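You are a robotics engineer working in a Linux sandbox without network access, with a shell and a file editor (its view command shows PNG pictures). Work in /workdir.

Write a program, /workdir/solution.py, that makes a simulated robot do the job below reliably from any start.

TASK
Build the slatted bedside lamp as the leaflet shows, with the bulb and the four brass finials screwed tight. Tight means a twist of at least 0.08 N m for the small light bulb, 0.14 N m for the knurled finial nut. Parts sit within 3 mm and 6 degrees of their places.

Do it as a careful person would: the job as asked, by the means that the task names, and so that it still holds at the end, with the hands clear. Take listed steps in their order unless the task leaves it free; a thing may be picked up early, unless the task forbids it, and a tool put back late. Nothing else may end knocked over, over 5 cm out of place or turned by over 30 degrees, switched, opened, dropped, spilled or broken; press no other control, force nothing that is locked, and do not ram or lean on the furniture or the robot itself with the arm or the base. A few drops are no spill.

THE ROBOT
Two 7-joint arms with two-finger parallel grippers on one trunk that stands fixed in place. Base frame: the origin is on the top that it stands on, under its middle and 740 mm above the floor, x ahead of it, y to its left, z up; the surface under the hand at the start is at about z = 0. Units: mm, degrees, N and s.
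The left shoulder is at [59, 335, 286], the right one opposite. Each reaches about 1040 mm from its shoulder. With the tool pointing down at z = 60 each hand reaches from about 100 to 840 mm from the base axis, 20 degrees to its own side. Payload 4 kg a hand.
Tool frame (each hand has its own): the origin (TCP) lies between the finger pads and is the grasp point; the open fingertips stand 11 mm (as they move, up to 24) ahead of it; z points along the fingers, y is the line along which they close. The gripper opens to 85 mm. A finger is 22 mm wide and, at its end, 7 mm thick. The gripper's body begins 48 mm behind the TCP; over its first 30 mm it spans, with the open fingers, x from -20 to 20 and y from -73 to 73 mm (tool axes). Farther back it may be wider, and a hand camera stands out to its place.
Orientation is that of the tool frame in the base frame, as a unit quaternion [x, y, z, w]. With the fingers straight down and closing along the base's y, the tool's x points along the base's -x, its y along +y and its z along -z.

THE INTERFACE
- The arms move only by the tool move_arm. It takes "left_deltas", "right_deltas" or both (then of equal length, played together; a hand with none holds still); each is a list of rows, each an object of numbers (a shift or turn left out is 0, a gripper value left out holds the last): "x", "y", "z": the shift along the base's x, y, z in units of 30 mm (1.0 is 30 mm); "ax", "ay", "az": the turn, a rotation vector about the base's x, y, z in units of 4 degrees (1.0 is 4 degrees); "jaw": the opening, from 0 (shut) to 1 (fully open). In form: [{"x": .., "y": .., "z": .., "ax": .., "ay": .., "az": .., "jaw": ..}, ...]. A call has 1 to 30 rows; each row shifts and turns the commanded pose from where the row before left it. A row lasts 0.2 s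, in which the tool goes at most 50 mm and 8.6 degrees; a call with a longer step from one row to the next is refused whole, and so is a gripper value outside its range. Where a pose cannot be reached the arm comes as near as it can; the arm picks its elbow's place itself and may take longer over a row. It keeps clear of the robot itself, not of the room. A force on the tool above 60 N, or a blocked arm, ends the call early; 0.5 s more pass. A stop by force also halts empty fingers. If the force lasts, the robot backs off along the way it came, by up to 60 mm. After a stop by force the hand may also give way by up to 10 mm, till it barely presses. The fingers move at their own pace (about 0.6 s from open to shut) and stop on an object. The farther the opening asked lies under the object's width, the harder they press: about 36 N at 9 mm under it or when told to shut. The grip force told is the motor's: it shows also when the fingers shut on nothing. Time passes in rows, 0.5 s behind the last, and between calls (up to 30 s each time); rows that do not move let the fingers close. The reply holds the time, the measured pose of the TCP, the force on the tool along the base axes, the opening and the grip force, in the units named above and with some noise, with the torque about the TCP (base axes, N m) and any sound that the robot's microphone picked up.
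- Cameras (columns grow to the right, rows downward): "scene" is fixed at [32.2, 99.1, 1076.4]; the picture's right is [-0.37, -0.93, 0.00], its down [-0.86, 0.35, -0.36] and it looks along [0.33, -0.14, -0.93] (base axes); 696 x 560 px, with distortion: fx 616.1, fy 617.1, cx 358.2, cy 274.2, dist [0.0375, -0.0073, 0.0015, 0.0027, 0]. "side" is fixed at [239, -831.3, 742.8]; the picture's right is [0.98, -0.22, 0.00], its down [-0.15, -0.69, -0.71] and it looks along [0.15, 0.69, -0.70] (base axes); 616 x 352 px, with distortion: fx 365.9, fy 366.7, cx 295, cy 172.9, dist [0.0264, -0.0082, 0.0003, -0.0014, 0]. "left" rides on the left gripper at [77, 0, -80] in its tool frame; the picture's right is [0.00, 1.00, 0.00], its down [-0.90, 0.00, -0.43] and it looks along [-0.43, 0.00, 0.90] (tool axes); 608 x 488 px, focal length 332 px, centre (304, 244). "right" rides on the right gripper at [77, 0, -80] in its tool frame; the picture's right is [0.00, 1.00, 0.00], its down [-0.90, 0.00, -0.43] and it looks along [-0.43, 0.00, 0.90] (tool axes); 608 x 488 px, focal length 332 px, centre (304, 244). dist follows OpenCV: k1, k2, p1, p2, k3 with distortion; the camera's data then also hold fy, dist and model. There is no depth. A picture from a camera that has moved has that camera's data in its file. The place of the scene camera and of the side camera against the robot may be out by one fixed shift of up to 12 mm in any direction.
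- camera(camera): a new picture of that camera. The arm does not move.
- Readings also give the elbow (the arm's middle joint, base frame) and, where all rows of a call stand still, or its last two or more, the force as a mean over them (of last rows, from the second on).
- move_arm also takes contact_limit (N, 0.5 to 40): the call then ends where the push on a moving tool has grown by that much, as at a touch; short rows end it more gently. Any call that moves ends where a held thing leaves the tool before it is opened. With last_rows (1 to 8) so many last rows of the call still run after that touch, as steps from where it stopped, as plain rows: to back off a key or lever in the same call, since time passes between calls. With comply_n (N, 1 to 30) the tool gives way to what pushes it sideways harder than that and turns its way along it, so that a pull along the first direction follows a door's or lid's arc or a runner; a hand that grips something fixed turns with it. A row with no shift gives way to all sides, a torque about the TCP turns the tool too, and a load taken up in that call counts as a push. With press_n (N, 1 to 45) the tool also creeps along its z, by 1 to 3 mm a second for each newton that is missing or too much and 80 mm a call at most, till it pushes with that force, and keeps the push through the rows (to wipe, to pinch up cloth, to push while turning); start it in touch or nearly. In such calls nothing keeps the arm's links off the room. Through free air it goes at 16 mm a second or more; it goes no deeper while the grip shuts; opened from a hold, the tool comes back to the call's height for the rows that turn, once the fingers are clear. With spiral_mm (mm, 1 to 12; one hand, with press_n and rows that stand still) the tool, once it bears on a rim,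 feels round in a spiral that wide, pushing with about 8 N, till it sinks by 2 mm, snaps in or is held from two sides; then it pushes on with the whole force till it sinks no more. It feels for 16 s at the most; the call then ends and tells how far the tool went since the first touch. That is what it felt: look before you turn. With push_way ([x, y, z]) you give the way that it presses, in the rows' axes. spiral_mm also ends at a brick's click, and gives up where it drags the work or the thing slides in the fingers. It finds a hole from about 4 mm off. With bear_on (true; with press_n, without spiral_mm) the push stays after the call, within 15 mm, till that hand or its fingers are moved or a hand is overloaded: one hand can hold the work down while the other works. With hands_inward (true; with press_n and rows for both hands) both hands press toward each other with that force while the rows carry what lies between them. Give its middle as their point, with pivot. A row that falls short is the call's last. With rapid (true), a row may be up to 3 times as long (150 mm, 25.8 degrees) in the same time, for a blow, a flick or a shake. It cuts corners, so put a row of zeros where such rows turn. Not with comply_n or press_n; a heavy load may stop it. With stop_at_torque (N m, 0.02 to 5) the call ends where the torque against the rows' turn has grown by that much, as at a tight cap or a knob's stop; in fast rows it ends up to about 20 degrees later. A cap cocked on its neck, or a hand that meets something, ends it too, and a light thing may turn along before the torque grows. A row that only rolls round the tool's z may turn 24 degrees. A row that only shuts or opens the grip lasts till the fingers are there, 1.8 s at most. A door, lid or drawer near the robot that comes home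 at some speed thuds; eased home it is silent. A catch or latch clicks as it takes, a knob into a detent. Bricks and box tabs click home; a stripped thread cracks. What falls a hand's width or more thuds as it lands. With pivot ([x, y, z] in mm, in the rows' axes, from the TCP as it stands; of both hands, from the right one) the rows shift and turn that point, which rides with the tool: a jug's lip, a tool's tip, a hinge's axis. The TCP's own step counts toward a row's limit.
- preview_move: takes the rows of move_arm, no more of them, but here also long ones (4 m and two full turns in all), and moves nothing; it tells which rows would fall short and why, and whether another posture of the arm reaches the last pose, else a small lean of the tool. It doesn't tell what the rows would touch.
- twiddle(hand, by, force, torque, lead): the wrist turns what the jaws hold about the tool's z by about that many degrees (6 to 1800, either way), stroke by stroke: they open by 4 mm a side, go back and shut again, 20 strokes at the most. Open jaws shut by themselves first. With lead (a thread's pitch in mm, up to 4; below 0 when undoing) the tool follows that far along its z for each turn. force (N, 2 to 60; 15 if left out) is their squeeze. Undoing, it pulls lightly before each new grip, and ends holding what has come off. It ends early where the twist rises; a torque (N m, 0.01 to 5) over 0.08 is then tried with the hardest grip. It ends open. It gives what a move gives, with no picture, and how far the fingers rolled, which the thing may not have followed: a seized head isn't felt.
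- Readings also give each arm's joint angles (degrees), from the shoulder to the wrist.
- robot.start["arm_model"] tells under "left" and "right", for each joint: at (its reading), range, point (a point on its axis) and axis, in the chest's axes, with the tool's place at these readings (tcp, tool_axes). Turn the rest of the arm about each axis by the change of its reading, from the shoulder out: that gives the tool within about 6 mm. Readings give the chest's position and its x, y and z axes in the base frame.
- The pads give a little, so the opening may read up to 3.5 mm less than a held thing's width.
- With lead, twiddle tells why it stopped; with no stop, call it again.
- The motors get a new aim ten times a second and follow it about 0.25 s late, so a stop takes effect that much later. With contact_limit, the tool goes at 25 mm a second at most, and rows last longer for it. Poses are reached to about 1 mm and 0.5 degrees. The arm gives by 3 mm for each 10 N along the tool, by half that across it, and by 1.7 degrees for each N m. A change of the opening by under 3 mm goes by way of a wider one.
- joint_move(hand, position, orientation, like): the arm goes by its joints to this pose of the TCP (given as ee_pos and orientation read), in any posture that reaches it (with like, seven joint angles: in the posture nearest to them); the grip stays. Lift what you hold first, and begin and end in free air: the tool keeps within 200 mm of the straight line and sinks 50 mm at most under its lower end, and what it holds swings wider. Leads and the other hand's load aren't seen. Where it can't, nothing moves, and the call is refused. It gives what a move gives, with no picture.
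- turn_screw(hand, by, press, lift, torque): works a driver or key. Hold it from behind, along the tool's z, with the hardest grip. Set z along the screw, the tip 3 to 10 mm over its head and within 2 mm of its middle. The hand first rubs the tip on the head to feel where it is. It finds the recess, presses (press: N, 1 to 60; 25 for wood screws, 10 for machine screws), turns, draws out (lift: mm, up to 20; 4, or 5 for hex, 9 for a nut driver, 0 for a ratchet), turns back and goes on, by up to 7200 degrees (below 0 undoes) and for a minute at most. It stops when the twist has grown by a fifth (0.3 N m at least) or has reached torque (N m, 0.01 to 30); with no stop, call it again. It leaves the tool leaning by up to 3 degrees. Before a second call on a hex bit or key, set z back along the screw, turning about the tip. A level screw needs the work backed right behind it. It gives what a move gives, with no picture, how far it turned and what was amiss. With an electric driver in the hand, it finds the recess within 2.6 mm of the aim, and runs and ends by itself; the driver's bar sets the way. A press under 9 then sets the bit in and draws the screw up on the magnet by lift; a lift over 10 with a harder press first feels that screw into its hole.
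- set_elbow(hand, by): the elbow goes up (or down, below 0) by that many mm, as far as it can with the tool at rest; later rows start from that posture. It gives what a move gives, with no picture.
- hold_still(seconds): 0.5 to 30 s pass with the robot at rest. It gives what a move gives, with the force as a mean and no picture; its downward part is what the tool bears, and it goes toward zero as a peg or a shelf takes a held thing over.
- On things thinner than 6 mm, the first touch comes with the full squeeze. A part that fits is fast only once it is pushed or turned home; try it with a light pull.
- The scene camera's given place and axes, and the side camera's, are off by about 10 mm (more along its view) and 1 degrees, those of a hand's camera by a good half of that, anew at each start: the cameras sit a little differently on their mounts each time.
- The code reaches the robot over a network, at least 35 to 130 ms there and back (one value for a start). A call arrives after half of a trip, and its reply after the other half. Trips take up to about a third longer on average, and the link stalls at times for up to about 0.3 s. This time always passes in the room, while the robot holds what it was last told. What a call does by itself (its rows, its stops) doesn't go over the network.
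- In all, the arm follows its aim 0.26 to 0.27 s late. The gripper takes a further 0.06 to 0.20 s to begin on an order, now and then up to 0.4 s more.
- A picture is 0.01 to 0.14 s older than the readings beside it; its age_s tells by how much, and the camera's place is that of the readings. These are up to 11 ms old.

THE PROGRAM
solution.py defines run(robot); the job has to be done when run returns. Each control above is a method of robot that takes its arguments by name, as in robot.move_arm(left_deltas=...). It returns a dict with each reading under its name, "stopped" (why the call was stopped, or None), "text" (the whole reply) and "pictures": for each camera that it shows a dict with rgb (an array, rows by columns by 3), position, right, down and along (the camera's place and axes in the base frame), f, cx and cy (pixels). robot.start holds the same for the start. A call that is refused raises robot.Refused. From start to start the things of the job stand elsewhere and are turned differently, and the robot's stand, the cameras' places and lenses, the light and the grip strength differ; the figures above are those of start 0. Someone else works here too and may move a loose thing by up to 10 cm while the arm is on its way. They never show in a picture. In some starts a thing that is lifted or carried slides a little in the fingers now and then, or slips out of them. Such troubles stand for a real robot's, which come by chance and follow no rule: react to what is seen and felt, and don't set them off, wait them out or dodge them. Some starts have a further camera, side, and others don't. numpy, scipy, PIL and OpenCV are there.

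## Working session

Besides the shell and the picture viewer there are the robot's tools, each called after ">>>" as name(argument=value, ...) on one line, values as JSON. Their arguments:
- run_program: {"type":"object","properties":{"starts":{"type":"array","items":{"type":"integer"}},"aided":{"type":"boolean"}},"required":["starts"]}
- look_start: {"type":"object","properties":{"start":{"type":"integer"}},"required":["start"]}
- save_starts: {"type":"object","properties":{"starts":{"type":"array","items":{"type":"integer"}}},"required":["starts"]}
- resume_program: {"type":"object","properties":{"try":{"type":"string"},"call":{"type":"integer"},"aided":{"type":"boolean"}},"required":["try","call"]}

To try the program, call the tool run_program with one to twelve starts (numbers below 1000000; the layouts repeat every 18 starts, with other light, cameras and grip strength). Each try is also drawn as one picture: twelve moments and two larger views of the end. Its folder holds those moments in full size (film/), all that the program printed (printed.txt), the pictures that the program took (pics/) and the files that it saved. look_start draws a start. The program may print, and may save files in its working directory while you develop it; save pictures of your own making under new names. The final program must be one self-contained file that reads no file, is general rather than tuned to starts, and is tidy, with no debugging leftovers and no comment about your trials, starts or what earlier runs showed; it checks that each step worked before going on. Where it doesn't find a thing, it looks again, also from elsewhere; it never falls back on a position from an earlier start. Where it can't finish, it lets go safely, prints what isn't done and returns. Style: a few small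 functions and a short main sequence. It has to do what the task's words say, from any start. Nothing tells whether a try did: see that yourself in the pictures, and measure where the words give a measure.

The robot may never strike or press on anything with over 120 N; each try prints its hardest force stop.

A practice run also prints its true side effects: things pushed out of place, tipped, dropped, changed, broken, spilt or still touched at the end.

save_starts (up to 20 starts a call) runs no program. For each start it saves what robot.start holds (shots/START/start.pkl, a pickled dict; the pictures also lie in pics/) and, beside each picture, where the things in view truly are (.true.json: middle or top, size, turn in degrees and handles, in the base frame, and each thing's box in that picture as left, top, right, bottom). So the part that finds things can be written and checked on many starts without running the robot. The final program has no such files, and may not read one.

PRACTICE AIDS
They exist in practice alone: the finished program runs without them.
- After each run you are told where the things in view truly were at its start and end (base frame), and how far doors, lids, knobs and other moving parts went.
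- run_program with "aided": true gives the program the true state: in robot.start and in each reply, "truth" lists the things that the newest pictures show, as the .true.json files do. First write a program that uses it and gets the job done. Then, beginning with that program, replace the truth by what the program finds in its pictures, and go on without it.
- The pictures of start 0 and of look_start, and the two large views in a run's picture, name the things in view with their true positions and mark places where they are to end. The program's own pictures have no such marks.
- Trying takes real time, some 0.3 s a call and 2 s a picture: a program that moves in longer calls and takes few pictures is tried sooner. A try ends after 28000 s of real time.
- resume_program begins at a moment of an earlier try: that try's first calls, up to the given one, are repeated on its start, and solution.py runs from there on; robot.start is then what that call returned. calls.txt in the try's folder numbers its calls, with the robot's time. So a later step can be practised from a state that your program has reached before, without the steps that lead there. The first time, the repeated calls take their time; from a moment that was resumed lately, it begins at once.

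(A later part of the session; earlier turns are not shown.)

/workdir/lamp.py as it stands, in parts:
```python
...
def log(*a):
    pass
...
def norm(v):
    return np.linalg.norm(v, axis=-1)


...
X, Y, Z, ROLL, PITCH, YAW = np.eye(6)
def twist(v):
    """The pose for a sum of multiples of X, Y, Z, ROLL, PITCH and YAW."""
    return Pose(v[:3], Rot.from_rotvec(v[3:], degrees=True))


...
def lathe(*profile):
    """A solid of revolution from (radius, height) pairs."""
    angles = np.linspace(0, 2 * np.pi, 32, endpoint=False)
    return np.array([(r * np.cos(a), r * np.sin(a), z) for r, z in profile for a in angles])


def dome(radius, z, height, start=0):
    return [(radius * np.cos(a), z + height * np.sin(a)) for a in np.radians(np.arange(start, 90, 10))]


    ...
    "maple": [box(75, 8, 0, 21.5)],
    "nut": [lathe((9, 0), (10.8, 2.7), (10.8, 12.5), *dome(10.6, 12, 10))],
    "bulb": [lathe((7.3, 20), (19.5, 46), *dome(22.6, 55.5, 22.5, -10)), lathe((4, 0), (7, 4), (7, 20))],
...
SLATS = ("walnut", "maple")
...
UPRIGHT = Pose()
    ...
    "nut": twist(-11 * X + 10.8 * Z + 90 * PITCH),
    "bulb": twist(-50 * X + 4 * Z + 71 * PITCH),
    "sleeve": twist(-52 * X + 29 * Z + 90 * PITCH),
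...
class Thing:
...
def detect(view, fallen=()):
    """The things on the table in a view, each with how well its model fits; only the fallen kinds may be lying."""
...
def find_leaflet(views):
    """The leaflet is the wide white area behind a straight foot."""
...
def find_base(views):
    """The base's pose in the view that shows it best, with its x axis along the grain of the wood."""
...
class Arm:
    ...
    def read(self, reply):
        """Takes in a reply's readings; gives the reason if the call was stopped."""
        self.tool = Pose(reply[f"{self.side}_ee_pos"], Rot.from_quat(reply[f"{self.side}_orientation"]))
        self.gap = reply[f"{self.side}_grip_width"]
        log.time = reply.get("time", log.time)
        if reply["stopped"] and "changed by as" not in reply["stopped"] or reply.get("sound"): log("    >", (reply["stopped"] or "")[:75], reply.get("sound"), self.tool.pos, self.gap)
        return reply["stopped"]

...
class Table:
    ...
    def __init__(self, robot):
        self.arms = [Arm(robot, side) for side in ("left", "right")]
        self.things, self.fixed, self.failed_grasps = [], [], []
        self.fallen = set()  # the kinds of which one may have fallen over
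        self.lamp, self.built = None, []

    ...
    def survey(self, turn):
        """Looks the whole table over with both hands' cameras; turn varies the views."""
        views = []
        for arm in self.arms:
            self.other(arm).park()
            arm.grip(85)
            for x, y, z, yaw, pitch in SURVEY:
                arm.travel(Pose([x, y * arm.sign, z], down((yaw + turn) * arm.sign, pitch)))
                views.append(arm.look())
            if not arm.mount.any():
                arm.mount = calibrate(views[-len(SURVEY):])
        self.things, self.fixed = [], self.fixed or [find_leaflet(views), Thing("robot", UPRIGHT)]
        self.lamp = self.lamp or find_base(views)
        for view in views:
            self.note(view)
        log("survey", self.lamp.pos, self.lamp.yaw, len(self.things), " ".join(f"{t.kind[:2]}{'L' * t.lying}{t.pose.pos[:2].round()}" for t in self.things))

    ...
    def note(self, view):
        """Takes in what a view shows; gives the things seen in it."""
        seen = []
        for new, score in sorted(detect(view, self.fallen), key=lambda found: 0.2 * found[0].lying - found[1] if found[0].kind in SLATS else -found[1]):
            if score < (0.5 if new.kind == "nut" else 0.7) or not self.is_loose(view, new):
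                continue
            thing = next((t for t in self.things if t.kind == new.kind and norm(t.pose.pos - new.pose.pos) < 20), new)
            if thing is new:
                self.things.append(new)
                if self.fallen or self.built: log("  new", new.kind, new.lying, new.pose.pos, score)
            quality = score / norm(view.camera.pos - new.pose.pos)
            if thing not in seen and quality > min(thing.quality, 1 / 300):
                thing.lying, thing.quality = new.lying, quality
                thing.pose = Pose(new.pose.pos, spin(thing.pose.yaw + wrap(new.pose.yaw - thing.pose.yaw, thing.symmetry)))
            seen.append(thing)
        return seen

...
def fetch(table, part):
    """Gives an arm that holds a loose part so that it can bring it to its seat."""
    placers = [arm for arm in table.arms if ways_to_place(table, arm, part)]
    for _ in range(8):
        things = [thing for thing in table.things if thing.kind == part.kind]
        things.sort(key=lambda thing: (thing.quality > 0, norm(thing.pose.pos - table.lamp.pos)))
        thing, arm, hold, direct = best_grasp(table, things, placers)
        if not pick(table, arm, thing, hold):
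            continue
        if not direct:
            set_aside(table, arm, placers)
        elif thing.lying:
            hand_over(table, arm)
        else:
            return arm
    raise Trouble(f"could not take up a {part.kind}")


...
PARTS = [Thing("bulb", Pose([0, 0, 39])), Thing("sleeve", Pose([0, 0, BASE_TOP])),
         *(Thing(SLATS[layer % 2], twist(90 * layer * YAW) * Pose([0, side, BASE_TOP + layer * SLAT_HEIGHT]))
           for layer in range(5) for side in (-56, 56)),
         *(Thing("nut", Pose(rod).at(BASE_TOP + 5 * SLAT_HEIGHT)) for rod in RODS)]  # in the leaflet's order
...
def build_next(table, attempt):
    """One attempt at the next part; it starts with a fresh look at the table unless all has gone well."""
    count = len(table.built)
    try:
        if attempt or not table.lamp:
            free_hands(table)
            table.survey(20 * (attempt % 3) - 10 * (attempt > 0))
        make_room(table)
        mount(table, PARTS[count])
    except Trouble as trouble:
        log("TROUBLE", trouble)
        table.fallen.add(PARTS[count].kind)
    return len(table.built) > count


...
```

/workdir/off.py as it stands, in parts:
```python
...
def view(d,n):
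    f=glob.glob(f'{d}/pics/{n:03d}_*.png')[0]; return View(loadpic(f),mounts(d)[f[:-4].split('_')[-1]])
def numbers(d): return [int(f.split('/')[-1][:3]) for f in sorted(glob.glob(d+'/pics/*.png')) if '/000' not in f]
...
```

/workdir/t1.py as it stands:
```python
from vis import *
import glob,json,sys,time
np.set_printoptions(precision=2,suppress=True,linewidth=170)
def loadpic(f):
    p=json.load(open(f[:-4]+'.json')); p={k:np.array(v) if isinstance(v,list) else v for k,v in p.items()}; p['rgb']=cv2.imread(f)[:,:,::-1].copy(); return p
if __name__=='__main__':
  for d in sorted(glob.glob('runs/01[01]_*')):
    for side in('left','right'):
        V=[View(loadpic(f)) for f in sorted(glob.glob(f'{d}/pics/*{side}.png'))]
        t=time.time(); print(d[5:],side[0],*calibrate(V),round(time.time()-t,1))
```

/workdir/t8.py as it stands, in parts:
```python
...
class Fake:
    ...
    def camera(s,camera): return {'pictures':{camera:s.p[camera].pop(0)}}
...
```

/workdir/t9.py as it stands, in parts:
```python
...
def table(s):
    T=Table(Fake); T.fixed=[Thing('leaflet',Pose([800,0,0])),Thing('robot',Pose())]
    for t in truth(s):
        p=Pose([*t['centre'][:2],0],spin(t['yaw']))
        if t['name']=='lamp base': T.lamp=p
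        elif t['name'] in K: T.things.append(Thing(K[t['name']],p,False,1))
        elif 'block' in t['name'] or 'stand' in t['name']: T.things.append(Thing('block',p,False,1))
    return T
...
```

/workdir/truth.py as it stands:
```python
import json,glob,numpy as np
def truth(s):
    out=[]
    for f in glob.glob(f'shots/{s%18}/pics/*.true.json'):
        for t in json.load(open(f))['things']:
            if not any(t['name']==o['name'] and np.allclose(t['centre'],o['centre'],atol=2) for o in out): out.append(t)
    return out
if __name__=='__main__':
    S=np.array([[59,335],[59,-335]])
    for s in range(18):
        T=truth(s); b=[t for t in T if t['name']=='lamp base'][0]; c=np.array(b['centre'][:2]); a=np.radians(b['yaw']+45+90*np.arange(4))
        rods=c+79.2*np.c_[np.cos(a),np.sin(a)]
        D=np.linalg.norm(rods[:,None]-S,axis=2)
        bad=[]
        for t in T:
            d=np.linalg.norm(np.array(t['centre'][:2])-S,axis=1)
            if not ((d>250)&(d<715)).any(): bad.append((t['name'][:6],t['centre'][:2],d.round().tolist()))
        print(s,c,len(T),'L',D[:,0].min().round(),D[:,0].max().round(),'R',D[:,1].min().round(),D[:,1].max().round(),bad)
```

```bash
cd /workdir && cat mk.py show.sh stats.py off.py; ls; ls runs | tail -40
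```

```text
# builds solution.py from lamp.py; with "dev", log() writes to log.txt; extra files are appended
import sys,re
s=open('/workdir/lamp.py').read()
if 'dev' in sys.argv:
    s=s.replace('''def log(*a):
    pass
''','''np.set_printoptions(precision=2, suppress=True, linewidth=200)
def log(*a):
    with open("log.txt", "a") as f:
        print(*[round(float(x), 2) if isinstance(x, (float, np.floating)) else x for x in a], *([f"@{log.time}"] if a[0] in ("plan", "TROUBLE") else []), file=f)
''')
    for f in sys.argv[2:]: s+='\n\n'+open(f).read()
else:
    s=s.replace('def log(*a):\n    pass\nlog.time = 0\n\n','')
    s=''.join(l for l in s.splitlines(True) if not re.search(r'(^\s*|: )log[(.]',l))
open('/workdir/solution.py','w').write(s)
#!/bin/bash
grep -vE "^mount|^grain${2:+|$2}" $1/log.txt | sed -E 's/^survey.*\] (-?[0-9.]+) ([0-9]+) (.*)/survey \2 \3/; s/ +/ /g; s/\[ /[/g; s/\. / /g; s/\.\]/]/g; s/ \]/]/g' | cut -c1-${3:-130}
import sys,re,glob,numpy as np
N=lambda s:[float(x) for x in re.findall(r'-?\d+\.?\d*(?:e-?\d+)?',s)]
for d in sorted(glob.glob(f'runs/{sys.argv[1]}_*'),key=lambda d:int(d.split('start')[1])):
    out=[];tw=[];low=[];ev=[];n=0;lam=[];wig=[];cur=0
    for l in open(d+'/log.txt'):
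        w=l.split()
        if w[0]=='plan': kind=w[1]
        if w[0]=='ref': ref=N(l)
        if w[0]=='carried':
            c=N(l); dd=np.subtract(c[1:4],ref[:3]); cur=0
            if np.abs(dd).max()>0.7 or c[4]<ref[3]-0.25: out.append(f'{n}{kind[0]}({dd[0]:.1f},{dd[2]:.1f}|{ref[3]:.1f}>{c[4]:.1f} g{c[0]})')
        if w[0]=='twiddle': tw.append(int(N(l)[1]))
        if w[0]=='lamp': lam.append(N(l)[-1])
        if w[0]=='lower' and N(l)[0]==130: cur+=1
        if w[0]=='check':
            c=N(l)
            if c[-1]<0.7: low.append(f'{n}{kind[0]}{c[-1]}')
            if kind in('walnut','maple'): wig.append(cur)
            n+=1
        if w[0]=='TROUBLE': ev.append(f'{n}:'+' '.join(w[1:6]))
        if l.strip()=='not seen': ev.append(f'{n}:unseen {kind}')
    print(d[9:],'n',n,'lampmin',min(lam),'tries',''.join(map(str,wig)),'tw',tw,'\n   slid',*out,'\n   low',*low,'\n   ev',ev if len(ev)<7 else ev[:7])
import re,json,glob,lamp
from lamp import *
from t1 import loadpic
np.set_printoptions(precision=2,suppress=True,linewidth=200)
def mounts(d):
    L=[l for l in open(d+'/log.txt') if l.startswith('mount')]
    return {s:np.array([float(x) for x in re.findall(r'-?\d+\.\d*',l)[:6]]) for s,l in zip(('left','right'),L)}
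def view(d,n):
    f=glob.glob(f'{d}/pics/{n:03d}_*.png')[0]; return View(loadpic(f),mounts(d)[f[:-4].split('_')[-1]])
def numbers(d): return [int(f.split('/')[-1][:3]) for f in sorted(glob.glob(d+'/pics/*.png')) if '/000' not in f]
def tool_of(v):
    R=Rot.from_matrix(np.array([[0,1,0],[-0.9024,0,-0.4309],[-0.4309,0,0.9024]]).T)
    return v.given*Pose([77,0,-80],R).inv()
def draw(v,solids,half=70,k=3,hiding=()):
    c=v.project(np.vstack(solids)).mean(0).astype(int); im=cv2.copyMakeBorder(v.rgb.clip(0,255).astype(np.uint8)[...,::-1].copy(),200,200,200,200,0)
    im=cv2.resize(im[200+c[1]-half:200+c[1]+half,200+c[0]-half:200+c[0]+half],None,fx=k,fy=k,interpolation=cv2.INTER_CUBIC)
    for u in v.project(outline(v,solids,hiding)[0]): cv2.circle(im,tuple(int(x) for x in (u-c+half+0.5)*k),1,(0,0,255),-1)
    return im
__pycache__
arm1.py
cal0.pkl
dev.py
drop.py
drop2.py
edit1.py
ex.py
exp0.py
fit0.py
lamp.py
lamp_v1.py
lamp_v2.py
lib0.py
lib1.py
mk.py
mont.py
nutdata.py
off.py
pics
runs
shots
show.sh
sol_019.py
solution.py
start0
stats.py
t1.py
t10.py
t11.py
t12.py
t13.py
t14.py
t2.py
t3.py
t4.py
t5.py
t6.py
t7.py
t8.py
t9.py
tail.py
truth.py
v
vis.py
011_start21
011_start27
011_start6
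011_start7
012_start0
012_start1
012_start2
012_start5
013_start0
014_start0
015_start1
016_start1
017_start1
018_start1
019_start11
019_start12
019_start13
019_start15
019_start16
019_start17
019_start3
019_start4
019_start6
019_start7
019_start8
019_start9
020_start13
021_start11
022_start11
023_start15
024_start15
025_start13
026_start100
026_start101
026_start102
026_start103
027_start104
027_start105
027_start106
027_start107
```

```bash
cd /workdir && cat drop.py; cat t9.py; for d in runs/026_*; do echo == $d; cut -c1-200 $d/log.txt | grep -v '^ *[0-9.]* *new' | tail -40; done
```

```text
NAMES={'walnut':'walnut','maple':'maple','nut':'nut','bulb':'bulb','sleeve':'sleeve'}
def show_truth(robot,kind,arm,near):
    r=robot.camera(camera=arm.side)
    log("TRUTH",kind,[(t['centre'],t['yaw'],t['tilt']) for t in r.get('truth',[]) if kind in t['name'] and norm(np.array(t['centre'][:2])-near[:2])<150])
def run(robot):
    table=Table(robot); table.survey(0)
    kinds=['walnut','maple','nut','bulb','sleeve']; spots={}
    for kind in kinds:
        try:
            for _ in range(4):
                things=sorted((t for t in table.things if t.kind==kind),key=lambda t:norm(t.pose.pos-[380,0,0]))
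                thing,arm,hold,direct=best_grasp(table,things,table.arms)
                if pick(table,arm,thing,hold): break
            room=table.clearance()
            P=[p for p in itertools.product(range(300,520,20),range(-300,301,20),[0]) if 350<norm((p-arm.shoulder)[:2])<600 and norm(p-table.lamp.pos)>190]
            p=np.array(max(P,key=lambda p:room(np.array([p]))))
            yaw=180+arm.sign*(-20+25*kinds.index(kind))+len(table.things)*7%40-20
            lean={'nut':55*PITCH,'bulb':25*PITCH,'sleeve':45*PITCH}.get(kind,50*arm.sign*ROLL)
            z={'nut':22,'bulb':8,'sleeve':28}.get(kind,32)
            goal=Pose(p+[0,0,z],spin(yaw))*twist(lean)*arm.held.inv()
            arm.travel(goal); arm.release(thing.opening+10); arm.move(arm.tool*twist(-80*Z)); arm.move(arm.tool.at(CRUISE)); arm.travel(Pose(p+[0,0,CRUISE],down(yaw)))
            show_truth(robot,kind,arm,p); spots[kind]=p
            table.fallen.add(kind); table.note(arm.look())
        except Trouble as t: log("TROUBLE drop",t); free_hands(table)
    table.survey(10)
    for kind in kinds:
        for attempt in range(3):
            try:
                lying=[t for t in table.things if t.kind==kind and t.lying]
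                if not lying: log("none lying",kind); break
                thing,arm,hold,direct=best_grasp(table,lying,table.arms)
                if pick(table,arm,thing,hold):
                    hand_over(table,arm) if direct else set_aside(table,arm,table.arms)
                    arm=min(table.arms,key=lambda a:a.tool.pos[2])
                    show_truth(robot,kind,arm,arm.tool.pos)
            except Trouble as t: log("TROUBLE",t); free_hands(table)
    for arm in table.arms: arm.park()
# planning test on all 18 layouts from the truth
import lamp, pickle, time, sys
from lamp import *
from truth import truth
np.set_printoptions(precision=1,suppress=True,linewidth=200)
K={'walnut slat':'walnut','maple slat':'maple','small light bulb':'bulb','frosted sleeve':'sleeve','knurled finial nut':'nut'}
class Fake:
    start=pickle.load(open('shots/0/start.pkl','rb'))
def table(s):
    T=Table(Fake); T.fixed=[Thing('leaflet',Pose([800,0,0])),Thing('robot',Pose())]
    for t in truth(s):
        p=Pose([*t['centre'][:2],0],spin(t['yaw']))
        if t['name']=='lamp base': T.lamp=p
        elif t['name'] in K: T.things.append(Thing(K[t['name']],p,False,1))
        elif 'block' in t['name'] or 'stand' in t['name']: T.things.append(Thing('block',p,False,1))
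    return T
if __name__=='__main__':
  for s in range(18):
    T=table(s)
    t0=time.time(); room=Clearance(solids_of(T.fixed)+T.lamp_solids(PARTS)); out=[]
    for th in T.things:
        if th.kind in GRIPS and norm(th.pose.pos-T.lamp.pos)<200 and not any(grasps(T,th,room)): out.append(f'HEM {th.kind}{th.pose.pos[:2]}')
    last=[]
    lamp.log=lambda *a:last.append(a); lamp.log.time=0
    for part in PARTS:
        pl=[a for a in T.arms if ways_to_place(T,a,part)]
        if not pl: out.append('NOPLACER')
        things=sorted((t for t in T.things if t.kind==part.kind),key=lambda t:norm(t.pose.pos-T.lamp.pos))
        if things:
            try:
                th,arm,tool,direct=best_grasp(T,things,pl); T.things.remove(th); a=last[-1]
                if not direct or a[-1]<9 or th is not things[0]: out.append(f"{len(T.built)}:{th.kind[0]}{a[3][0]}{a[2]}{'D' if direct else ''}{'' if th is things[0] else '*'} t{a[-2]} m{a[-1]:.0f}")
            except Trouble: out.append(f'!! {part.kind} {[t.pose.pos[:2] for t in things]}')
        T.built.append(part)
    print(s,round(time.time()-t0),' | '.join(out),flush=True)
== runs/026_start100
  at [-0.32 -0.57 -0.3 ]
  held 16.2 [0.18 0.69] 0.04 0.85
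    > stopped in row 6 (right hand): the force on the tool passed its limit at 82 None [364.3 106.   39.4] 14.6
TROUBLE drop stopped in row 6 (right hand): the force on the tool passed its limit at 82 N (the readings are from after the stop); the commanded pose is now the measured one
  aside [300. 180.   0.] -225.0 34.38
  slide 16.0 [-1.53  0.    1.1 ] [ 0.    6.75 -0.  ] 0.57
  lower -6 0.4
plan nut [437.  56.] left -217 True 9 [ 0. -0. 28.] 0 24.65 @178.1
  seen True False [0.25 0.91] -0.36 0.95
  seen True False [-0.13  0.  ] 0.17 0.9
  at [-0.12  0.52  0.5 ]
  held 21.7 [ 0.34 -1.07] 0.0 0.75
TRUTH nut [([369.0, 260.0, 11.0], 89.0, 0), ([452.0, 163.0, 11.0], -60.0, 0), ([496.0, 283.0, 11.0], -14.0, 0), ([423.0, 274.0, 11.0], 67.0, 0), ([546.0, 333.0, 11.0], -63.0, 90)]
plan bulb [527. -38.] right -35 True 15 [ 0. -0. 52.] 0 17.19 @232.6
  seen False False [-0.98  0.41] 0.0 0.53
  seen False False [ 0.98 -0.82] 0.0 0.45
  at [0.46 0.16 0.1 ]
  held 44.5 [-0.14 -0.09] 0.0 0.39
TRUTH bulb [([501.0, -259.0, 17.0], 37.0, 74)]
plan sleeve [ 365. -259.] right -167 True 7 [  0.   0. 100.] 0 24.16 @280.6
  seen True False [-0.1  -0.12] 0.21 1.0
  seen True False [0.01 0.02] -0.13 1.0
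  at [-0.34  0.15  0.8 ]
  held 56.5 [0.29 0.07] 0.0 0.99
TRUTH sleeve [([483.0, -202.0, 42.0], 63.0, 73)]
survey [ 394.74 -101.72    0.  ] -180.66 20 wa[221. 275.] wa[453. 163.] wa[227.  85.] wa[370. 260.] wa[497. 283.] nu[160. 181.] nu[548. 335.] nuL[ 514. -103.] nu[424. 274.] wa[ 206. -139.] ma[301. 183
plan walnutL [ 476. -899.] right -180 False 87 [ 4.  0. 31.] 15 300.8 @403.3
  seen False True [-0.51  0.03] -1.67 0.06
plan walnutL [249.  88.] left -178 True 66 [ 0. -0. 30.] 0 5.73 @437.0
  seen False True [0.84 0.65] -0.16 0.44
none lying walnut
none lying maple
plan nutL [312.  -8.] left -67 False 153 [14.  0. 29.] 30 8.6 @453.8
  seen False True [-0.47 -0.62] 42.7 0.22
TROUBLE no suitable part is in sight and in reach @470.9
TROUBLE no suitable part is in sight and in reach @470.9
TROUBLE no suitable part is in sight and in reach @470.9
TROUBLE no suitable part is in sight and in reach @470.9
TROUBLE no suitable part is in sight and in reach @470.9
none lying sleeve
== runs/026_start101
  seen False False [0.11 0.18] 0.0 0.48
  at [-0.05  0.25 -0.5 ]
  held 44.0 [1.99 0.29] 0.0 0.51
TRUTH bulb [([437.0, 157.0, 16.0], -170.0, 74)]
plan sleeve [ 548. -380.] right -178 True 9 [  0.  -0. 100.] 0 222.27 @315.9
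  seen False False [0.02 0.14] 0.0 0.92
  seen True False [-0.11 -0.1 ] -0.07 0.99
  at [0.19 0.22 0.2 ]
  held 57.2 [-0.1  -1.29] 0.0 0.82
TROUBLE drop it found no way there; nothing moved
  aside [ 540. -420.    0.] 45.0 38.49
  slide 57.2 [-0.   -0.   -2.05] [0. 0. 0.] 0.46
  lower -6 -1.8
survey [380.61 -49.36   0.  ] -269.9 17 wa[226. 327.] wa[301. 247.] wa[399. 312.] wa[309. 179.] nu[494. 263.] nu[241.  81.] nu[416. 233.] nu[491. 196.] buL[430. 170.] wa[186. -21.] waL[495.  77.] sl[ 
plan walnutL [495.  77.] left -7 True 12 [ 0. -0. 30.] 0 23.4 @448.5
  seen True True [3.78 1.09] 0.36 0.96
  seen True True [-0.78 -0.2 ] -0.09 0.85
  at [-0.42  0.    0.5 ]
  held 21.9 [-0.42  0.5 ] 0.06 0.76
TROUBLE it found no way there; nothing moved @506.6
  aside [ 300. -210.    0.] -180.0 35.62
  slide 21.9 [ 0.11  0.   -5.78] [-0.   -0.31  0.  ] 0.38
  lower -6 0.2
plan walnutL [ 299. -210.] right -180 True 7 [-0.  0. 30.] 0 31.62 @530.4
  seen True True [-0.26 -1.25] -0.19 0.97
  seen True True [ 0.48 -0.  ] -0.01 0.95
  at [-0.12 -0.52  0.9 ]
  held 21.9 [ 0.92 -0.52] -0.01 0.86
  taken 15.8 [ 0.41  0.08 -0.07]
  aside [ 270. -180.    0.] 0.0 37.24
  slide 15.8 [1.97 0.   6.22] [-0.  -8.5 -0. ] 0.85
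  lower -6 -1.3
TRUTH walnut [([268.0, -180.0, 11.0], 0.0, 0)]
none lying walnut
none lying maple
none lying nut
TROUBLE no suitable part is in sight and in reach @601.2
TROUBLE no suitable part is in sight and in reach @604.6
TROUBLE no suitable part is in sight and in reach @604.6
none lying sleeve
== runs/026_start102
plan maple [ 318. -264.] right -164 True 23 [10.  0. 30.] 0 11.08 @133.6
  seen True False [0.52 0.11] 0.0 0.96
  seen True False [ 0.16 -0.23] -0.13 0.98
  at [-0.19 -0.02 -0.3 ]
  held 15.7 [0.4  0.35] 0.23 1.0
TRUTH maple [([573.0, -288.0, 11.0], 179.0, 0), ([439.0, -242.0, 11.0], -173.0, 0)]
plan nut [448.   2.] left -229 True 9 [-0. -0. 28.] 0 24.65 @165.1
  seen True False [-0.26  1.24] -0.39 1.0
  seen True False [-0.22  0.27] 0.48 1.0
  at [ 0.1  -0.82  0.8 ]
  held 21.5 [ 0.33 -0.17] 0.0 0.68
    > stopped in row 6 (left hand): the arm was blocked; the commanded pose is no None [468.1 -56.   49.5] 21.5
TROUBLE drop stopped in row 6 (left hand): the arm was blocked; the commanded pose is now the measured one
  aside [480. -60.   0.] 90.0 41.08
  slide 21.5 [ 0.    0.   -0.33] [0. 0. 0.] 0.84
  lower -6 -0.2
plan bulb [ 513. -148.] right -162 True 9 [-0.  0. 52.] 0 53.3 @229.0
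  seen False False [ 0.51 -1.48] 0.0 0.47
  seen False False [-1.02  1.81] 0.0 0.47
  at [-0.54 -0.18 -0.2 ]
  held 43.7 [ 0.05 -0.21] 0.0 0.55
TRUTH bulb [([499.0, -140.0, 17.0], 68.0, 74)]
plan sleeve [ 572. -388.] right -190 True 9 [  0.  -0. 100.] 0 269.29 @270.4
  seen False False [0.09 0.77] 0.0 0.9
  seen False False [ 0.08 -0.34] 0.0 0.95
  at [ 0.79 -0.64 -0.5 ]
  held 57.6 [-0.18 -0.03] 0.0 0.92
TRUTH sleeve [([483.0, -157.0, 29.0], 62.0, 90)]
survey [ 269.1  -140.08    0.  ] 89.82 17 wa[216. 142.] wa[258. 211.] wa[288.  35.] wa[398. 317.] nu[423. 157.] nu[483. -61.] nu[ 410. -104.] wa[479.  80.] wa[299.  99.] slL[759. 403.] nu[ 417. -153.]
plan walnutL [258.  35.] left -176 True 67 [-0.  0. 30.] 0 5.73 @391.6
  seen False True [ 0.   -0.82] -0.03 0.36
plan walnutL [257. 214.] right -193 True 11 [ 0. -0. 30.] 0 25.78 @427.1
  seen True False [ 1.75 -3.53] 0.02 1.0
none lying walnut
none lying maple
none lying nut
none lying bulb
TROUBLE no suitable part is in sight and in reach @449.9
TROUBLE no suitable part is in sight and in reach @449.9
TROUBLE no suitable part is in sight and in reach @449.9
== runs/026_start103
  seen True False [-0.52  0.29] -0.08 1.0
  seen True False [ 0.05 -0.06] 0.22 0.98
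  at [-0.57 -0.3  -0.1 ]
  held 21.4 [-1.68 -1.34] 0.0 0.44
TRUTH nut [([480.0, 126.0, 11.0], -8.0, 0), ([470.0, 236.0, 11.0], 168.0, 0)]
plan bulb [538. -58.] right -168 True 10 [-0.  0. 52.] 0 31.51 @209.0
  seen False False [-0.23 -0.65] 0.0 0.53
  seen False False [0.02 0.  ] 0.0 0.39
plan bulb [538. -58.] left -213 True 10 [-0.  0. 52.] 0 39.84 @232.0
  seen False False [-0.25 -1.19] 0.0 0.56
  seen False False [ 0.16 -0.57] 0.0 0.43
plan bulb [538. -59.] right -106 True 10 [-0. -0. 52.] 0 37.73 @252.9
  seen False False [1.39 0.05] 0.0 0.57
  seen False False [0.26 0.01] 0.0 0.48
  at [-0.97  1.   -0.2 ]
  held 43.2 [ 2.34 -0.08] 0.0 0.53
TRUTH bulb [([334.0, 172.0, 16.0], 111.0, 74)]
plan sleeve [ 561. -346.] right -188 True 9 [  0.  -0. 100.] 0 227.35 @299.4
  seen True False [0.06 0.11] 0.24 1.0
  seen False False [ 0.26 -0.33] 0.0 0.98
  at [ 0.15 -0.58 -0.5 ]
  held 56.2 [ 0.56 -0.55] 0.0 0.95
TROUBLE drop it found no way there; nothing moved
  aside [ 540. -360.    0.] 45.0 43.94
  slide 56.2 [-0.    0.   -3.33] [0. 0. 0.] 0.51
  lower -6 -3.0
survey [358.5 -43.1   0. ] -250.84 19 wa[326. 235.] wa[401. 301.] wa[239. 142.] wa[480. 125.] nu[285. 324.] nu[218. 240.] nu[469. 235.] nuL[499. 160.] buL[322. 177.] wa[428. 397.] wa[177. -18.] sl[ 54
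none lying walnut
plan mapleL [ 271. -859.] right -180 True 11 [-0.  0. 30.] 0 42.6 @425.6
  seen False True [-1.32  2.81] -0.11 0.44
plan mapleL [ 399. -859.] right -180 True 11 [-0.  0. 30.] 0 412.75 @463.2
  seen False True [0.01 3.03] -0.13 0.44
none lying maple
TROUBLE no suitable part is in sight and in reach @471.0
TROUBLE no suitable part is in sight and in reach @471.0
TROUBLE no suitable part is in sight and in reach @471.0
TROUBLE no suitable part is in sight and in reach @471.0
TROUBLE no suitable part is in sight and in reach @471.0
TROUBLE no suitable part is in sight and in reach @471.0
none lying sleeve
```

```bash
cd /workdir && python - <<'E'
import re
s=open('lamp.py').read()
s=s.replace('''"nut": [lathe((9, 0), (10.8, 2.7), (10.8, 12.5), *dome(10.6, 12, 10))],''','''"nut": [lathe((7, 0), (10.9, 4.2), (10.9, 14.5), (8.9, 18.6), (5.5, 21.3), (1, 22))],''')
s=s.replace('twist(-50 * X + 4 * Z + 71 * PITCH)','twist(-53 * X + 7 * Z + 74 * PITCH)')
open('lamp.py','w').write(s)
E
cat > t15.py <<'E'
from off import *
import sys
for d in sorted(glob.glob('runs/026_*')):
    print(d); print(''.join(l[:200] for l in open(d+'/log.txt') if l.startswith('TRUTH bulb') or l.startswith('TRUTH sleeve')),end='')
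    for n in numbers(d)[28:]:
        v=view(d,n)
        out=[f"{t.kind[:2]}{'L'*t.lying}{t.pose.pos[:2].round()}{t.pose.yaw:.0f}:{s:.2f}" for t,s in detect(v,('bulb','sleeve')) if t.kind in('bulb','sleeve') and s>0.5]
        if out: print(' ',n,round(v.camera.pos[2]),*out)
E
timeout 500 python t15.py | cut -c1-220
```

```text
runs/026_start100
TRUTH bulb [([501.0, -259.0, 17.0], 37.0, 74)]
TRUTH sleeve [([483.0, -202.0, 42.0], 63.0, 73)]
  166 225 bu[527. -38.]43:1.00
  187 352 buL[42.  3.]-41:0.54 buL[ 490. -250.]-224:0.68 sl[ 365. -259.]78:0.81 slL[677. -70.]-181:0.69
  189 352 buL[ 490. -250.]-217:0.61 sl[ 365. -259.]78:0.81 slL[677. -70.]-181:0.65 slL[665. -70.]-1:0.54
  195 273 buL[43. -9.]-110:0.55 sl[ 365. -259.]34:1.00
  205 172 sl[ 364. -260.]20:0.93
  216 352 buL[597. 324.]79:0.57 buL[603. 312.]-133:0.57 buL[586. 302.]-18:0.65 buL[529.  63.]59:0.57 slL[677. -71.]-181:0.82 slL[677. -71.]-1:0.75 slL[ 480. -195.]-252:0.58 slL[ 480. -194.]-72:0.57
  218 352 bu[588. 253.]-75:0.51 buL[596. 323.]80:0.55 buL[587. 303.]-18:0.78 buL[469. 199.]-80:0.52 buL[ 460. -281.]-143:0.51 slL[677. -71.]-181:0.80 slL[677. -71.]-1:0.73 slL[ 480. -195.]-252:0.53 slL[ 480. -195.]-72:0.
  230 427 slL[600. 242.]89:0.57 slL[600. 239.]-91:0.66 slL[623. 174.]-112:0.61
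  233 482 buL[ 487. -201.]15:0.53
  236 377 slL[283. 174.]-45:0.51
  248 388 slL[ 276. -571.]-244:0.68 slL[ 273. -564.]-64:0.71 slL[738.  70.]7:0.77 slL[738.  70.]-173:0.69
  252 372 buL[ 460. -281.]-226:0.57 slL[ 491. -206.]-262:0.59 slL[ 491. -207.]-82:0.57
  255 419 slL[305. 194.]-225:0.62 slL[305. 194.]-45:0.68
  258 474 bu[ 464. -275.]86:0.73 buL[  96. -333.]2:0.57 buL[ 460. -281.]77:0.51 buL[ 461. -281.]-230:0.60 slL[ 272. -563.]-244:0.56 slL[ 266. -551.]-64:0.54 slL[310. 201.]-225:0.59 slL[310. 201.]-45:0.68 slL[ 485. -208.]
  261 369 buL[ 461. -281.]-152:0.51 slL[ 490. -200.]-261:0.53 slL[ 489. -198.]-81:0.54
  265 384 buL[322. 186.]-182:0.54 buL[337. 173.]-35:0.61 buL[ 460. -281.]-157:0.57 buL[ 460. -280.]-94:0.51 slL[ 492. -203.]-263:0.55 slL[ 491. -201.]-83:0.63
  268 449 bu[ 453. -300.]49:0.51 buL[ 460. -281.]69:0.53 buL[ 460. -281.]-142:0.59 slL[ 486. -190.]-259:0.57 slL[ 488. -188.]-82:0.60
  292 151 buL[ 266. -486.]-135:0.51
  295 310 slL[ 495. -230.]-84:0.55 slL[739. -47.]89:0.52 slL[739. -47.]-91:0.57 slL[594.  26.]88:0.62 slL[607.  48.]-87:0.58
runs/026_start101
TRUTH bulb [([437.0, 157.0, 16.0], -170.0, 74)]
  154 354 bu[ 513. -113.]75:0.77 buL[ 509. -165.]90:0.67 buL[ 508. -166.]-94:0.53
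  161 235 bu[ 514. -113.]67:1.00 slL[676. -24.]-88:0.86
  164 191 bu[ 513. -113.]70:0.77
  167 361 bu[ 514. -112.]12:1.00 slL[600. 133.]-267:0.69 slL[600. 133.]-87:0.73
  174 227 bu[ 512. -113.]68:1.00 slL[675. -23.]-268:0.88
  177 182 bu[ 513. -113.]51:0.91
  181 355 bu[ 512. -112.]58:1.00 slL[  55. -313.]-168:0.56 slL[  43. -316.]14:0.81 slL[598. 139.]-267:0.53
  188 236 bu[ 514. -113.]38:1.00
  191 191 bu[ 513. -113.]37:0.82
  198 137 bu[ 513. -114.]41:0.76
  208 363 buL[430. 171.]-240:0.64 buL[671. 210.]72:0.63
  210 363 buL[430. 171.]-240:0.66 buL[671. 210.]71:0.67 buL[671. 212.]-133:0.58
  219 222 sl[ 548. -380.]8:1.00 slL[ 278. -403.]-73:0.97
  227 183 sl[ 548. -380.]-3:0.87
  247 390 bu[421. 158.]-188:0.52 buL[428. 171.]-239:0.67 slL[729. -44.]-4:0.56 slL[734. -45.]-184:0.57
  250 374 buL[428. 172.]-244:0.96
  253 422 buL[429. 172.]-248:0.71 slL[ 60. 357.]-53:0.51 slL[615. 238.]15:0.60 slL[619. 239.]-165:0.63 slL[586. 211.]-268:0.52 slL[586. 209.]-88:0.55
  256 476 bu[435. 174.]42:0.77 bu[ 746. -107.]3:0.55 buL[429. 172.]-242:0.75 buL[429. 172.]-187:0.51 buL[ 764. -135.]85:0.51 slL[602.   5.]-268:0.64 slL[601.  27.]-88:0.57 slL[ 770. -138.]-263:0.55 slL[ 768. -128.]-80:0.
  266 451 slL[650. 290.]2:0.58 slL[649. 290.]-177:0.67
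  271 399 buL[703. 116.]73:0.53 buL[703.  95.]-74:0.57 buL[585. 159.]-62:0.54 sl[ 539. -418.]10:0.78 slL[ 557. -462.]-248:0.57 slL[736.  37.]5:0.69 slL[736.  37.]-175:0.72
  275 383 slL[ 560. -437.]-223:0.60 slL[ 559. -436.]-42:0.55
  278 431 slL[  61. -357.]54:0.56 slL[ 453. -430.]69:0.82 slL[ 451. -435.]-111:0.70
  281 485 bu[436. 144.]85:0.63 buL[430. 171.]-238:0.67 buL[430. 172.]-80:0.56 sl[ 539. -418.]-5:0.91 slL[ 540. -425.]-262:0.53
  287 395 buL[434. 165.]-43:0.52 buL[690.  47.]67:0.58 sl[ 539. -418.]73:0.99
  291 460 sl[ 539. -418.]29:1.00 slL[ 346. -154.]-70:0.54
runs/026_start102
TRUTH bulb [([499.0, -140.0, 17.0], 68.0, 74)]
TRUTH sleeve [([483.0, -157.0, 29.0], 62.0, 90)]
  163 155 bu[ 512. -147.]24:1.00
  175 235 bu[ 514. -149.]19:1.00
  179 189 bu[ 513. -149.]21:0.75
  196 362 slL[ 318. -146.]-270:0.55 slL[ 318. -146.]-90:0.52 slL[617. 158.]-263:0.51 slL[617. 158.]-83:0.57
  204 280 buL[ 488. -131.]-231:0.53 buL[ 487. -130.]-61:0.69
  207 222 buL[ 488. -131.]-223:0.67 buL[ 488. -131.]-132:0.62
  214 182 sl[ 572. -387.]70:0.94
  225 361 buL[ 79. 293.]-66:0.54 slL[ 84. 301.]20:0.60 slL[745. -18.]7:0.52 slL[747. -17.]-173:0.58 slL[ 484. -156.]-208:0.99 slL[ 484. -156.]-28:0.99 slL[ 429. -222.]8:0.51
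  227 361 buL[ 78. 293.]-66:0.54 slL[ 88. 301.]-160:0.55 slL[742. -18.]-173:0.55 slL[ 485. -156.]-208:0.95 slL[ 484. -156.]-28:0.97
  233 394 buL[811. -13.]2:0.56 buL[822.  -6.]46:0.56 buL[819. -13.]-160:0.52 buL[826.  -7.]-47:0.53 slL[ 483. -155.]-208:0.96 slL[ 504. -166.]-28:0.67
  239 424 slL[603. 209.]-263:0.68 slL[604. 200.]-83:0.91
  242 478 buL[749. 430.]83:0.52 slL[758. 405.]-264:0.66 slL[759. 403.]-83:0.84
  245 374 slL[458.  41.]32:0.56 slL[533.  88.]32:0.55 slL[533.  88.]-148:0.74
  249 389 buL[ 476. -148.]-190:0.71
  257 398 slL[ 485. -157.]-208:0.96 slL[ 485. -157.]-28:0.95 slL[ 323. -156.]90:0.56
  261 382 slL[ 485. -157.]-208:0.93 slL[ 485. -157.]-28:0.85 slL[ 323. -168.]90:0.63 slL[ 323. -168.]-90:0.59
  264 429 slL[ 492. -326.]0:0.51 slL[ 551. -308.]-181:0.68 slL[ 557. -308.]-1:0.59
  267 484 slL[  94. -346.]-83:0.60 slL[ 322. -140.]90:0.55 slL[ 485. -156.]-208:0.86 slL[ 484. -155.]-28:0.84
  270 379 slL[ 484. -156.]-208:0.88 slL[ 484. -156.]-28:0.93
  274 394 slL[ 485. -156.]-208:0.91 slL[ 484. -156.]-28:0.82 slL[ 435. -223.]-172:0.54 slL[ 219. -417.]-11:0.90
runs/026_start103
TRUTH bulb [([334.0, 172.0, 16.0], 111.0, 74)]
  154 353 buL[ 173. -208.]-109:0.60
  161 234 bu[538. -59.]15:1.00
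  164 189 bu[537. -59.]11:0.75 slL[610.  51.]-90:0.63
  168 360 bu[538. -58.]4:1.00 buL[ 90. 304.]-141:0.67 buL[ 89. 305.]-14:0.52 sl[ 561. -346.]52:0.93
  175 224 bu[538. -59.]59:1.00 slL[662.  39.]-180:0.73 slL[656.  39.]-0:0.56
  178 183 bu[537. -59.]48:0.87 slL[608.  73.]90:0.53 slL[608.  73.]-90:0.53
  181 353 bu[538. -59.]58:1.00 buL[598. 303.]78:0.64
  188 235 bu[538. -59.]81:1.00
  191 189 bu[538. -59.]74:0.76
  209 361 buL[320. 179.]-201:0.66 slL[597. 305.]90:0.84 slL[597. 311.]-90:0.91
  211 361 buL[320. 179.]-201:0.64 slL[597. 305.]90:0.81 slL[597. 312.]-90:0.88
  217 281 sl[ 561. -346.]60:1.00
  227 182 sl[ 561. -346.]82:0.91
  247 390 buL[889. 298.]-184:0.57 buL[889. 300.]-76:0.63 buL[320. 177.]-200:0.71 buL[319. 178.]-79:0.51 slL[893. 318.]90:0.62
  251 373 buL[319. 178.]-269:0.53 buL[320. 178.]-197:0.61
  254 420 buL[319. 177.]-201:0.73 buL[599. 162.]-199:0.58 slL[629. 157.]12:0.70 slL[629. 157.]-168:0.70
  257 474 bu[334. 180.]-195:0.77 buL[320. 178.]-210:0.63 slL[ 548. -182.]-222:0.79 slL[ 551. -186.]-42:0.57 slL[768. 336.]-93:0.67 slL[766. 459.]89:0.80 slL[767. 489.]-86:0.68
  260 370 buL[320. 178.]-203:0.76
  263 385 buL[320. 178.]-203:0.86
  272 397 buL[591. 167.]-155:0.57 buL[590. 167.]-71:0.72 sl[ 540. -361.]46:0.79 slL[ 557. -398.]-245:0.61 slL[ 556. -397.]-64:0.53
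  275 381 buL[ 160. -852.]-7:0.60 sl[ 540. -361.]51:0.89 slL[ 294. -856.]-180:0.86 slL[ 277. -856.]0:0.86 slL[ 394. -856.]-180:0.82 slL[ 398. -856.]-0:0.86
  278 429 buL[320. 178.]-210:0.65 buL[320. 179.]-152:0.74 slL[  60. -358.]53:0.53
  282 483 buL[ 179. -223.]-77:0.51 buL[319. 179.]-55:0.55 sl[ 539. -361.]-268:0.93
  288 393 buL[320. 178.]-106:0.55 sl[ 540. -360.]87:0.99 slL[362. 163.]-187:0.52 slL[638.  36.]-180:0.66 slL[630.  36.]0:0.75
  291 458 sl[ 540. -360.]44:1.00 slL[ 584. -177.]-222:0.62 slL[ 566. -161.]-42:0.72 slL[ 300. -863.]-180:0.95 slL[ 294. -863.]0:0.88
```

```bash
cd /workdir && grep -n -i -B6 -A3 "slipped\|left the tool" runs/019_*/log.txt runs/01[1-8]_*/log.txt | cut -c1-210 | head -80; ls runs/019_start11; head -5 runs/019_start11/calls.txt | cut -c1-200
```

```text
runs/019_start15/log.txt-120-  lamp [351.74 -85.73] 2.7 0.81
runs/019_start15/log.txt-121-  check [ 0.19 -0.33  0.  ] 0.81
runs/019_start15/log.txt-122-plan maple right [ 576. -346.] -159 True 9 [ 0.  0. 30.] 82.16
runs/019_start15/log.txt-123-  seen [-0.38 -0.32  0.  ] 0.03
runs/019_start15/log.txt-124-  held 15.5 [0.05 1.17 0.21] -0.09 1.0
runs/019_start15/log.txt-125-  ref [0.01 0.   0.2 ] 1.0
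runs/019_start15/log.txt:126:    > 622.6 stopped (right hand): the held thing left the tool; the commanded pose is now the measured one None [ 477.6 -186.8  286.2] 0.1
runs/019_start15/log.txt:127:TROUBLE a part slipped out of the fingers
runs/019_start15/log.txt-128-  new walnut [269.02 291.02   0.  ] 1.0
runs/019_start15/log.txt-129-  new nut [520.73 239.66   0.  ] 0.72
runs/019_start15/log.txt-130-  new nut [518.45  66.64   0.  ] 0.78
--
runs/019_start8/log.txt-252-  lamp [378.76 -50.45] 89.56 0.8
runs/019_start8/log.txt-253-  check [-0.51 -0.67  0.  ] 0.95
runs/019_start8/log.txt-254-plan nut right [125. 386.] -27 False 161 [ 9. -9. 28.] 6.97
runs/019_start8/log.txt-255-  seen [ 0.84 -0.9   0.  ] 0
runs/019_start8/log.txt-256-  held 22.0 [-0.79 -0.28  0.  ] 0.0 0.5
runs/019_start8/log.txt-257-  ref [-1.93 -0.   -5.25] 0.64
runs/019_start8/log.txt:258:    > 1523.8 stopped in row 5 (right hand): the held thing left the tool; the commanded pose is now the measured one None [170.2 358.3 108.7] 0.0
runs/019_start8/log.txt:259:TROUBLE a part slipped out of the fingers
runs/019_start8/log.txt-260-  new nut [115.36 411.44   0.  ] 0.8
runs/019_start8/log.txt-261-  new nut [ 407.57 -220.99    0.  ] 0.56
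runs/019_start8/log.txt-262-  new nut [ 308.62 -143.43    0.  ] 0.7
calls.txt
film.png
log.txt
printed.txt
solution.py
1 0.8 s move_arm
2 1.7 s move_arm
3 2.5 s move_arm
4 3.3 s move_arm
5 8.7 s joint_move
```

```bash
cd /workdir && python - <<'E'
s=open('lamp.py').read()
s=s.replace('''import re
from dataclasses''','''import re
from collections import Counter
from dataclasses''')
s=s.replace('''        self.things, self.fixed, self.failed_grasps = [], [], []
        self.fallen = set()  # the kinds of which one may have fallen over
''','''        self.things, self.fixed, self.failed_grasps = [], [], []
        self.mishandled, self.fallen = set(), set()  # the kinds that gave trouble; those of which one seems to be lying
''')
s=s.replace('''        self.things, self.fixed = [], self.fixed or [find_leaflet(views), Thing("robot", UPRIGHT)]
        self.lamp = self.lamp or find_base(views)
        for view in views:
            self.note(view)
''','''        self.fixed = self.fixed or [find_leaflet(views), Thing("robot", UPRIGHT)]
        self.lamp = self.lamp or find_base(views)
        self.things, self.fallen = [], set()
        for view in views:
            self.note(view)
        lacking = Counter(part.kind for part in PARTS[len(self.built):]) - Counter(thing.kind for thing in self.things)
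        self.fallen = self.mishandled.intersection(lacking)
        for view in views if self.fallen else ():
            self.note(view)
''')
s=s.replace('''        for new, score in sorted(detect(view, self.fallen), key=lambda found: 0.2 * found[0].lying - found[1] if found[0].kind in SLATS else -found[1]):
''','''        for new, score in sorted(detect(view, self.fallen), key=lambda found: -found[1]):
''')
s=s.replace('''                if self.fallen or self.built: log("  new", new.kind, new.lying, new.pose.pos, score)
            quality = score / norm(view.camera.pos - new.pose.pos)
            if thing not in seen and quality > min(thing.quality, 1 / 300):
''','''                if self.built and len(self.things) > 17 - len(self.built): log("  new", new.kind, new.lying, new.pose.pos, score)
            quality = (score - 0.15 * new.lying) / norm(view.camera.pos - new.pose.pos)
            doubtful = new.lying and not thing.lying and thing.kind in SLATS  # its holes have been seen on top
            if thing not in seen and not doubtful and quality > min(thing.quality, 1 / 300):
''')
s=s.replace('''things.sort(key=lambda thing: (thing.quality > 0, norm(thing.pose.pos - table.lamp.pos)))''','''things.sort(key=lambda t: (t.quality > 0, t.lying, -t.quality if t.lying else norm(t.pose.pos - table.lamp.pos)))''')
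s=s.replace("table.fallen.add(PARTS[count].kind)","table.mishandled.add(PARTS[count].kind)")
open('lamp.py','w').write(s)
E
python mk.py dev && python -c "import solution"
```

```text
(no output)
```

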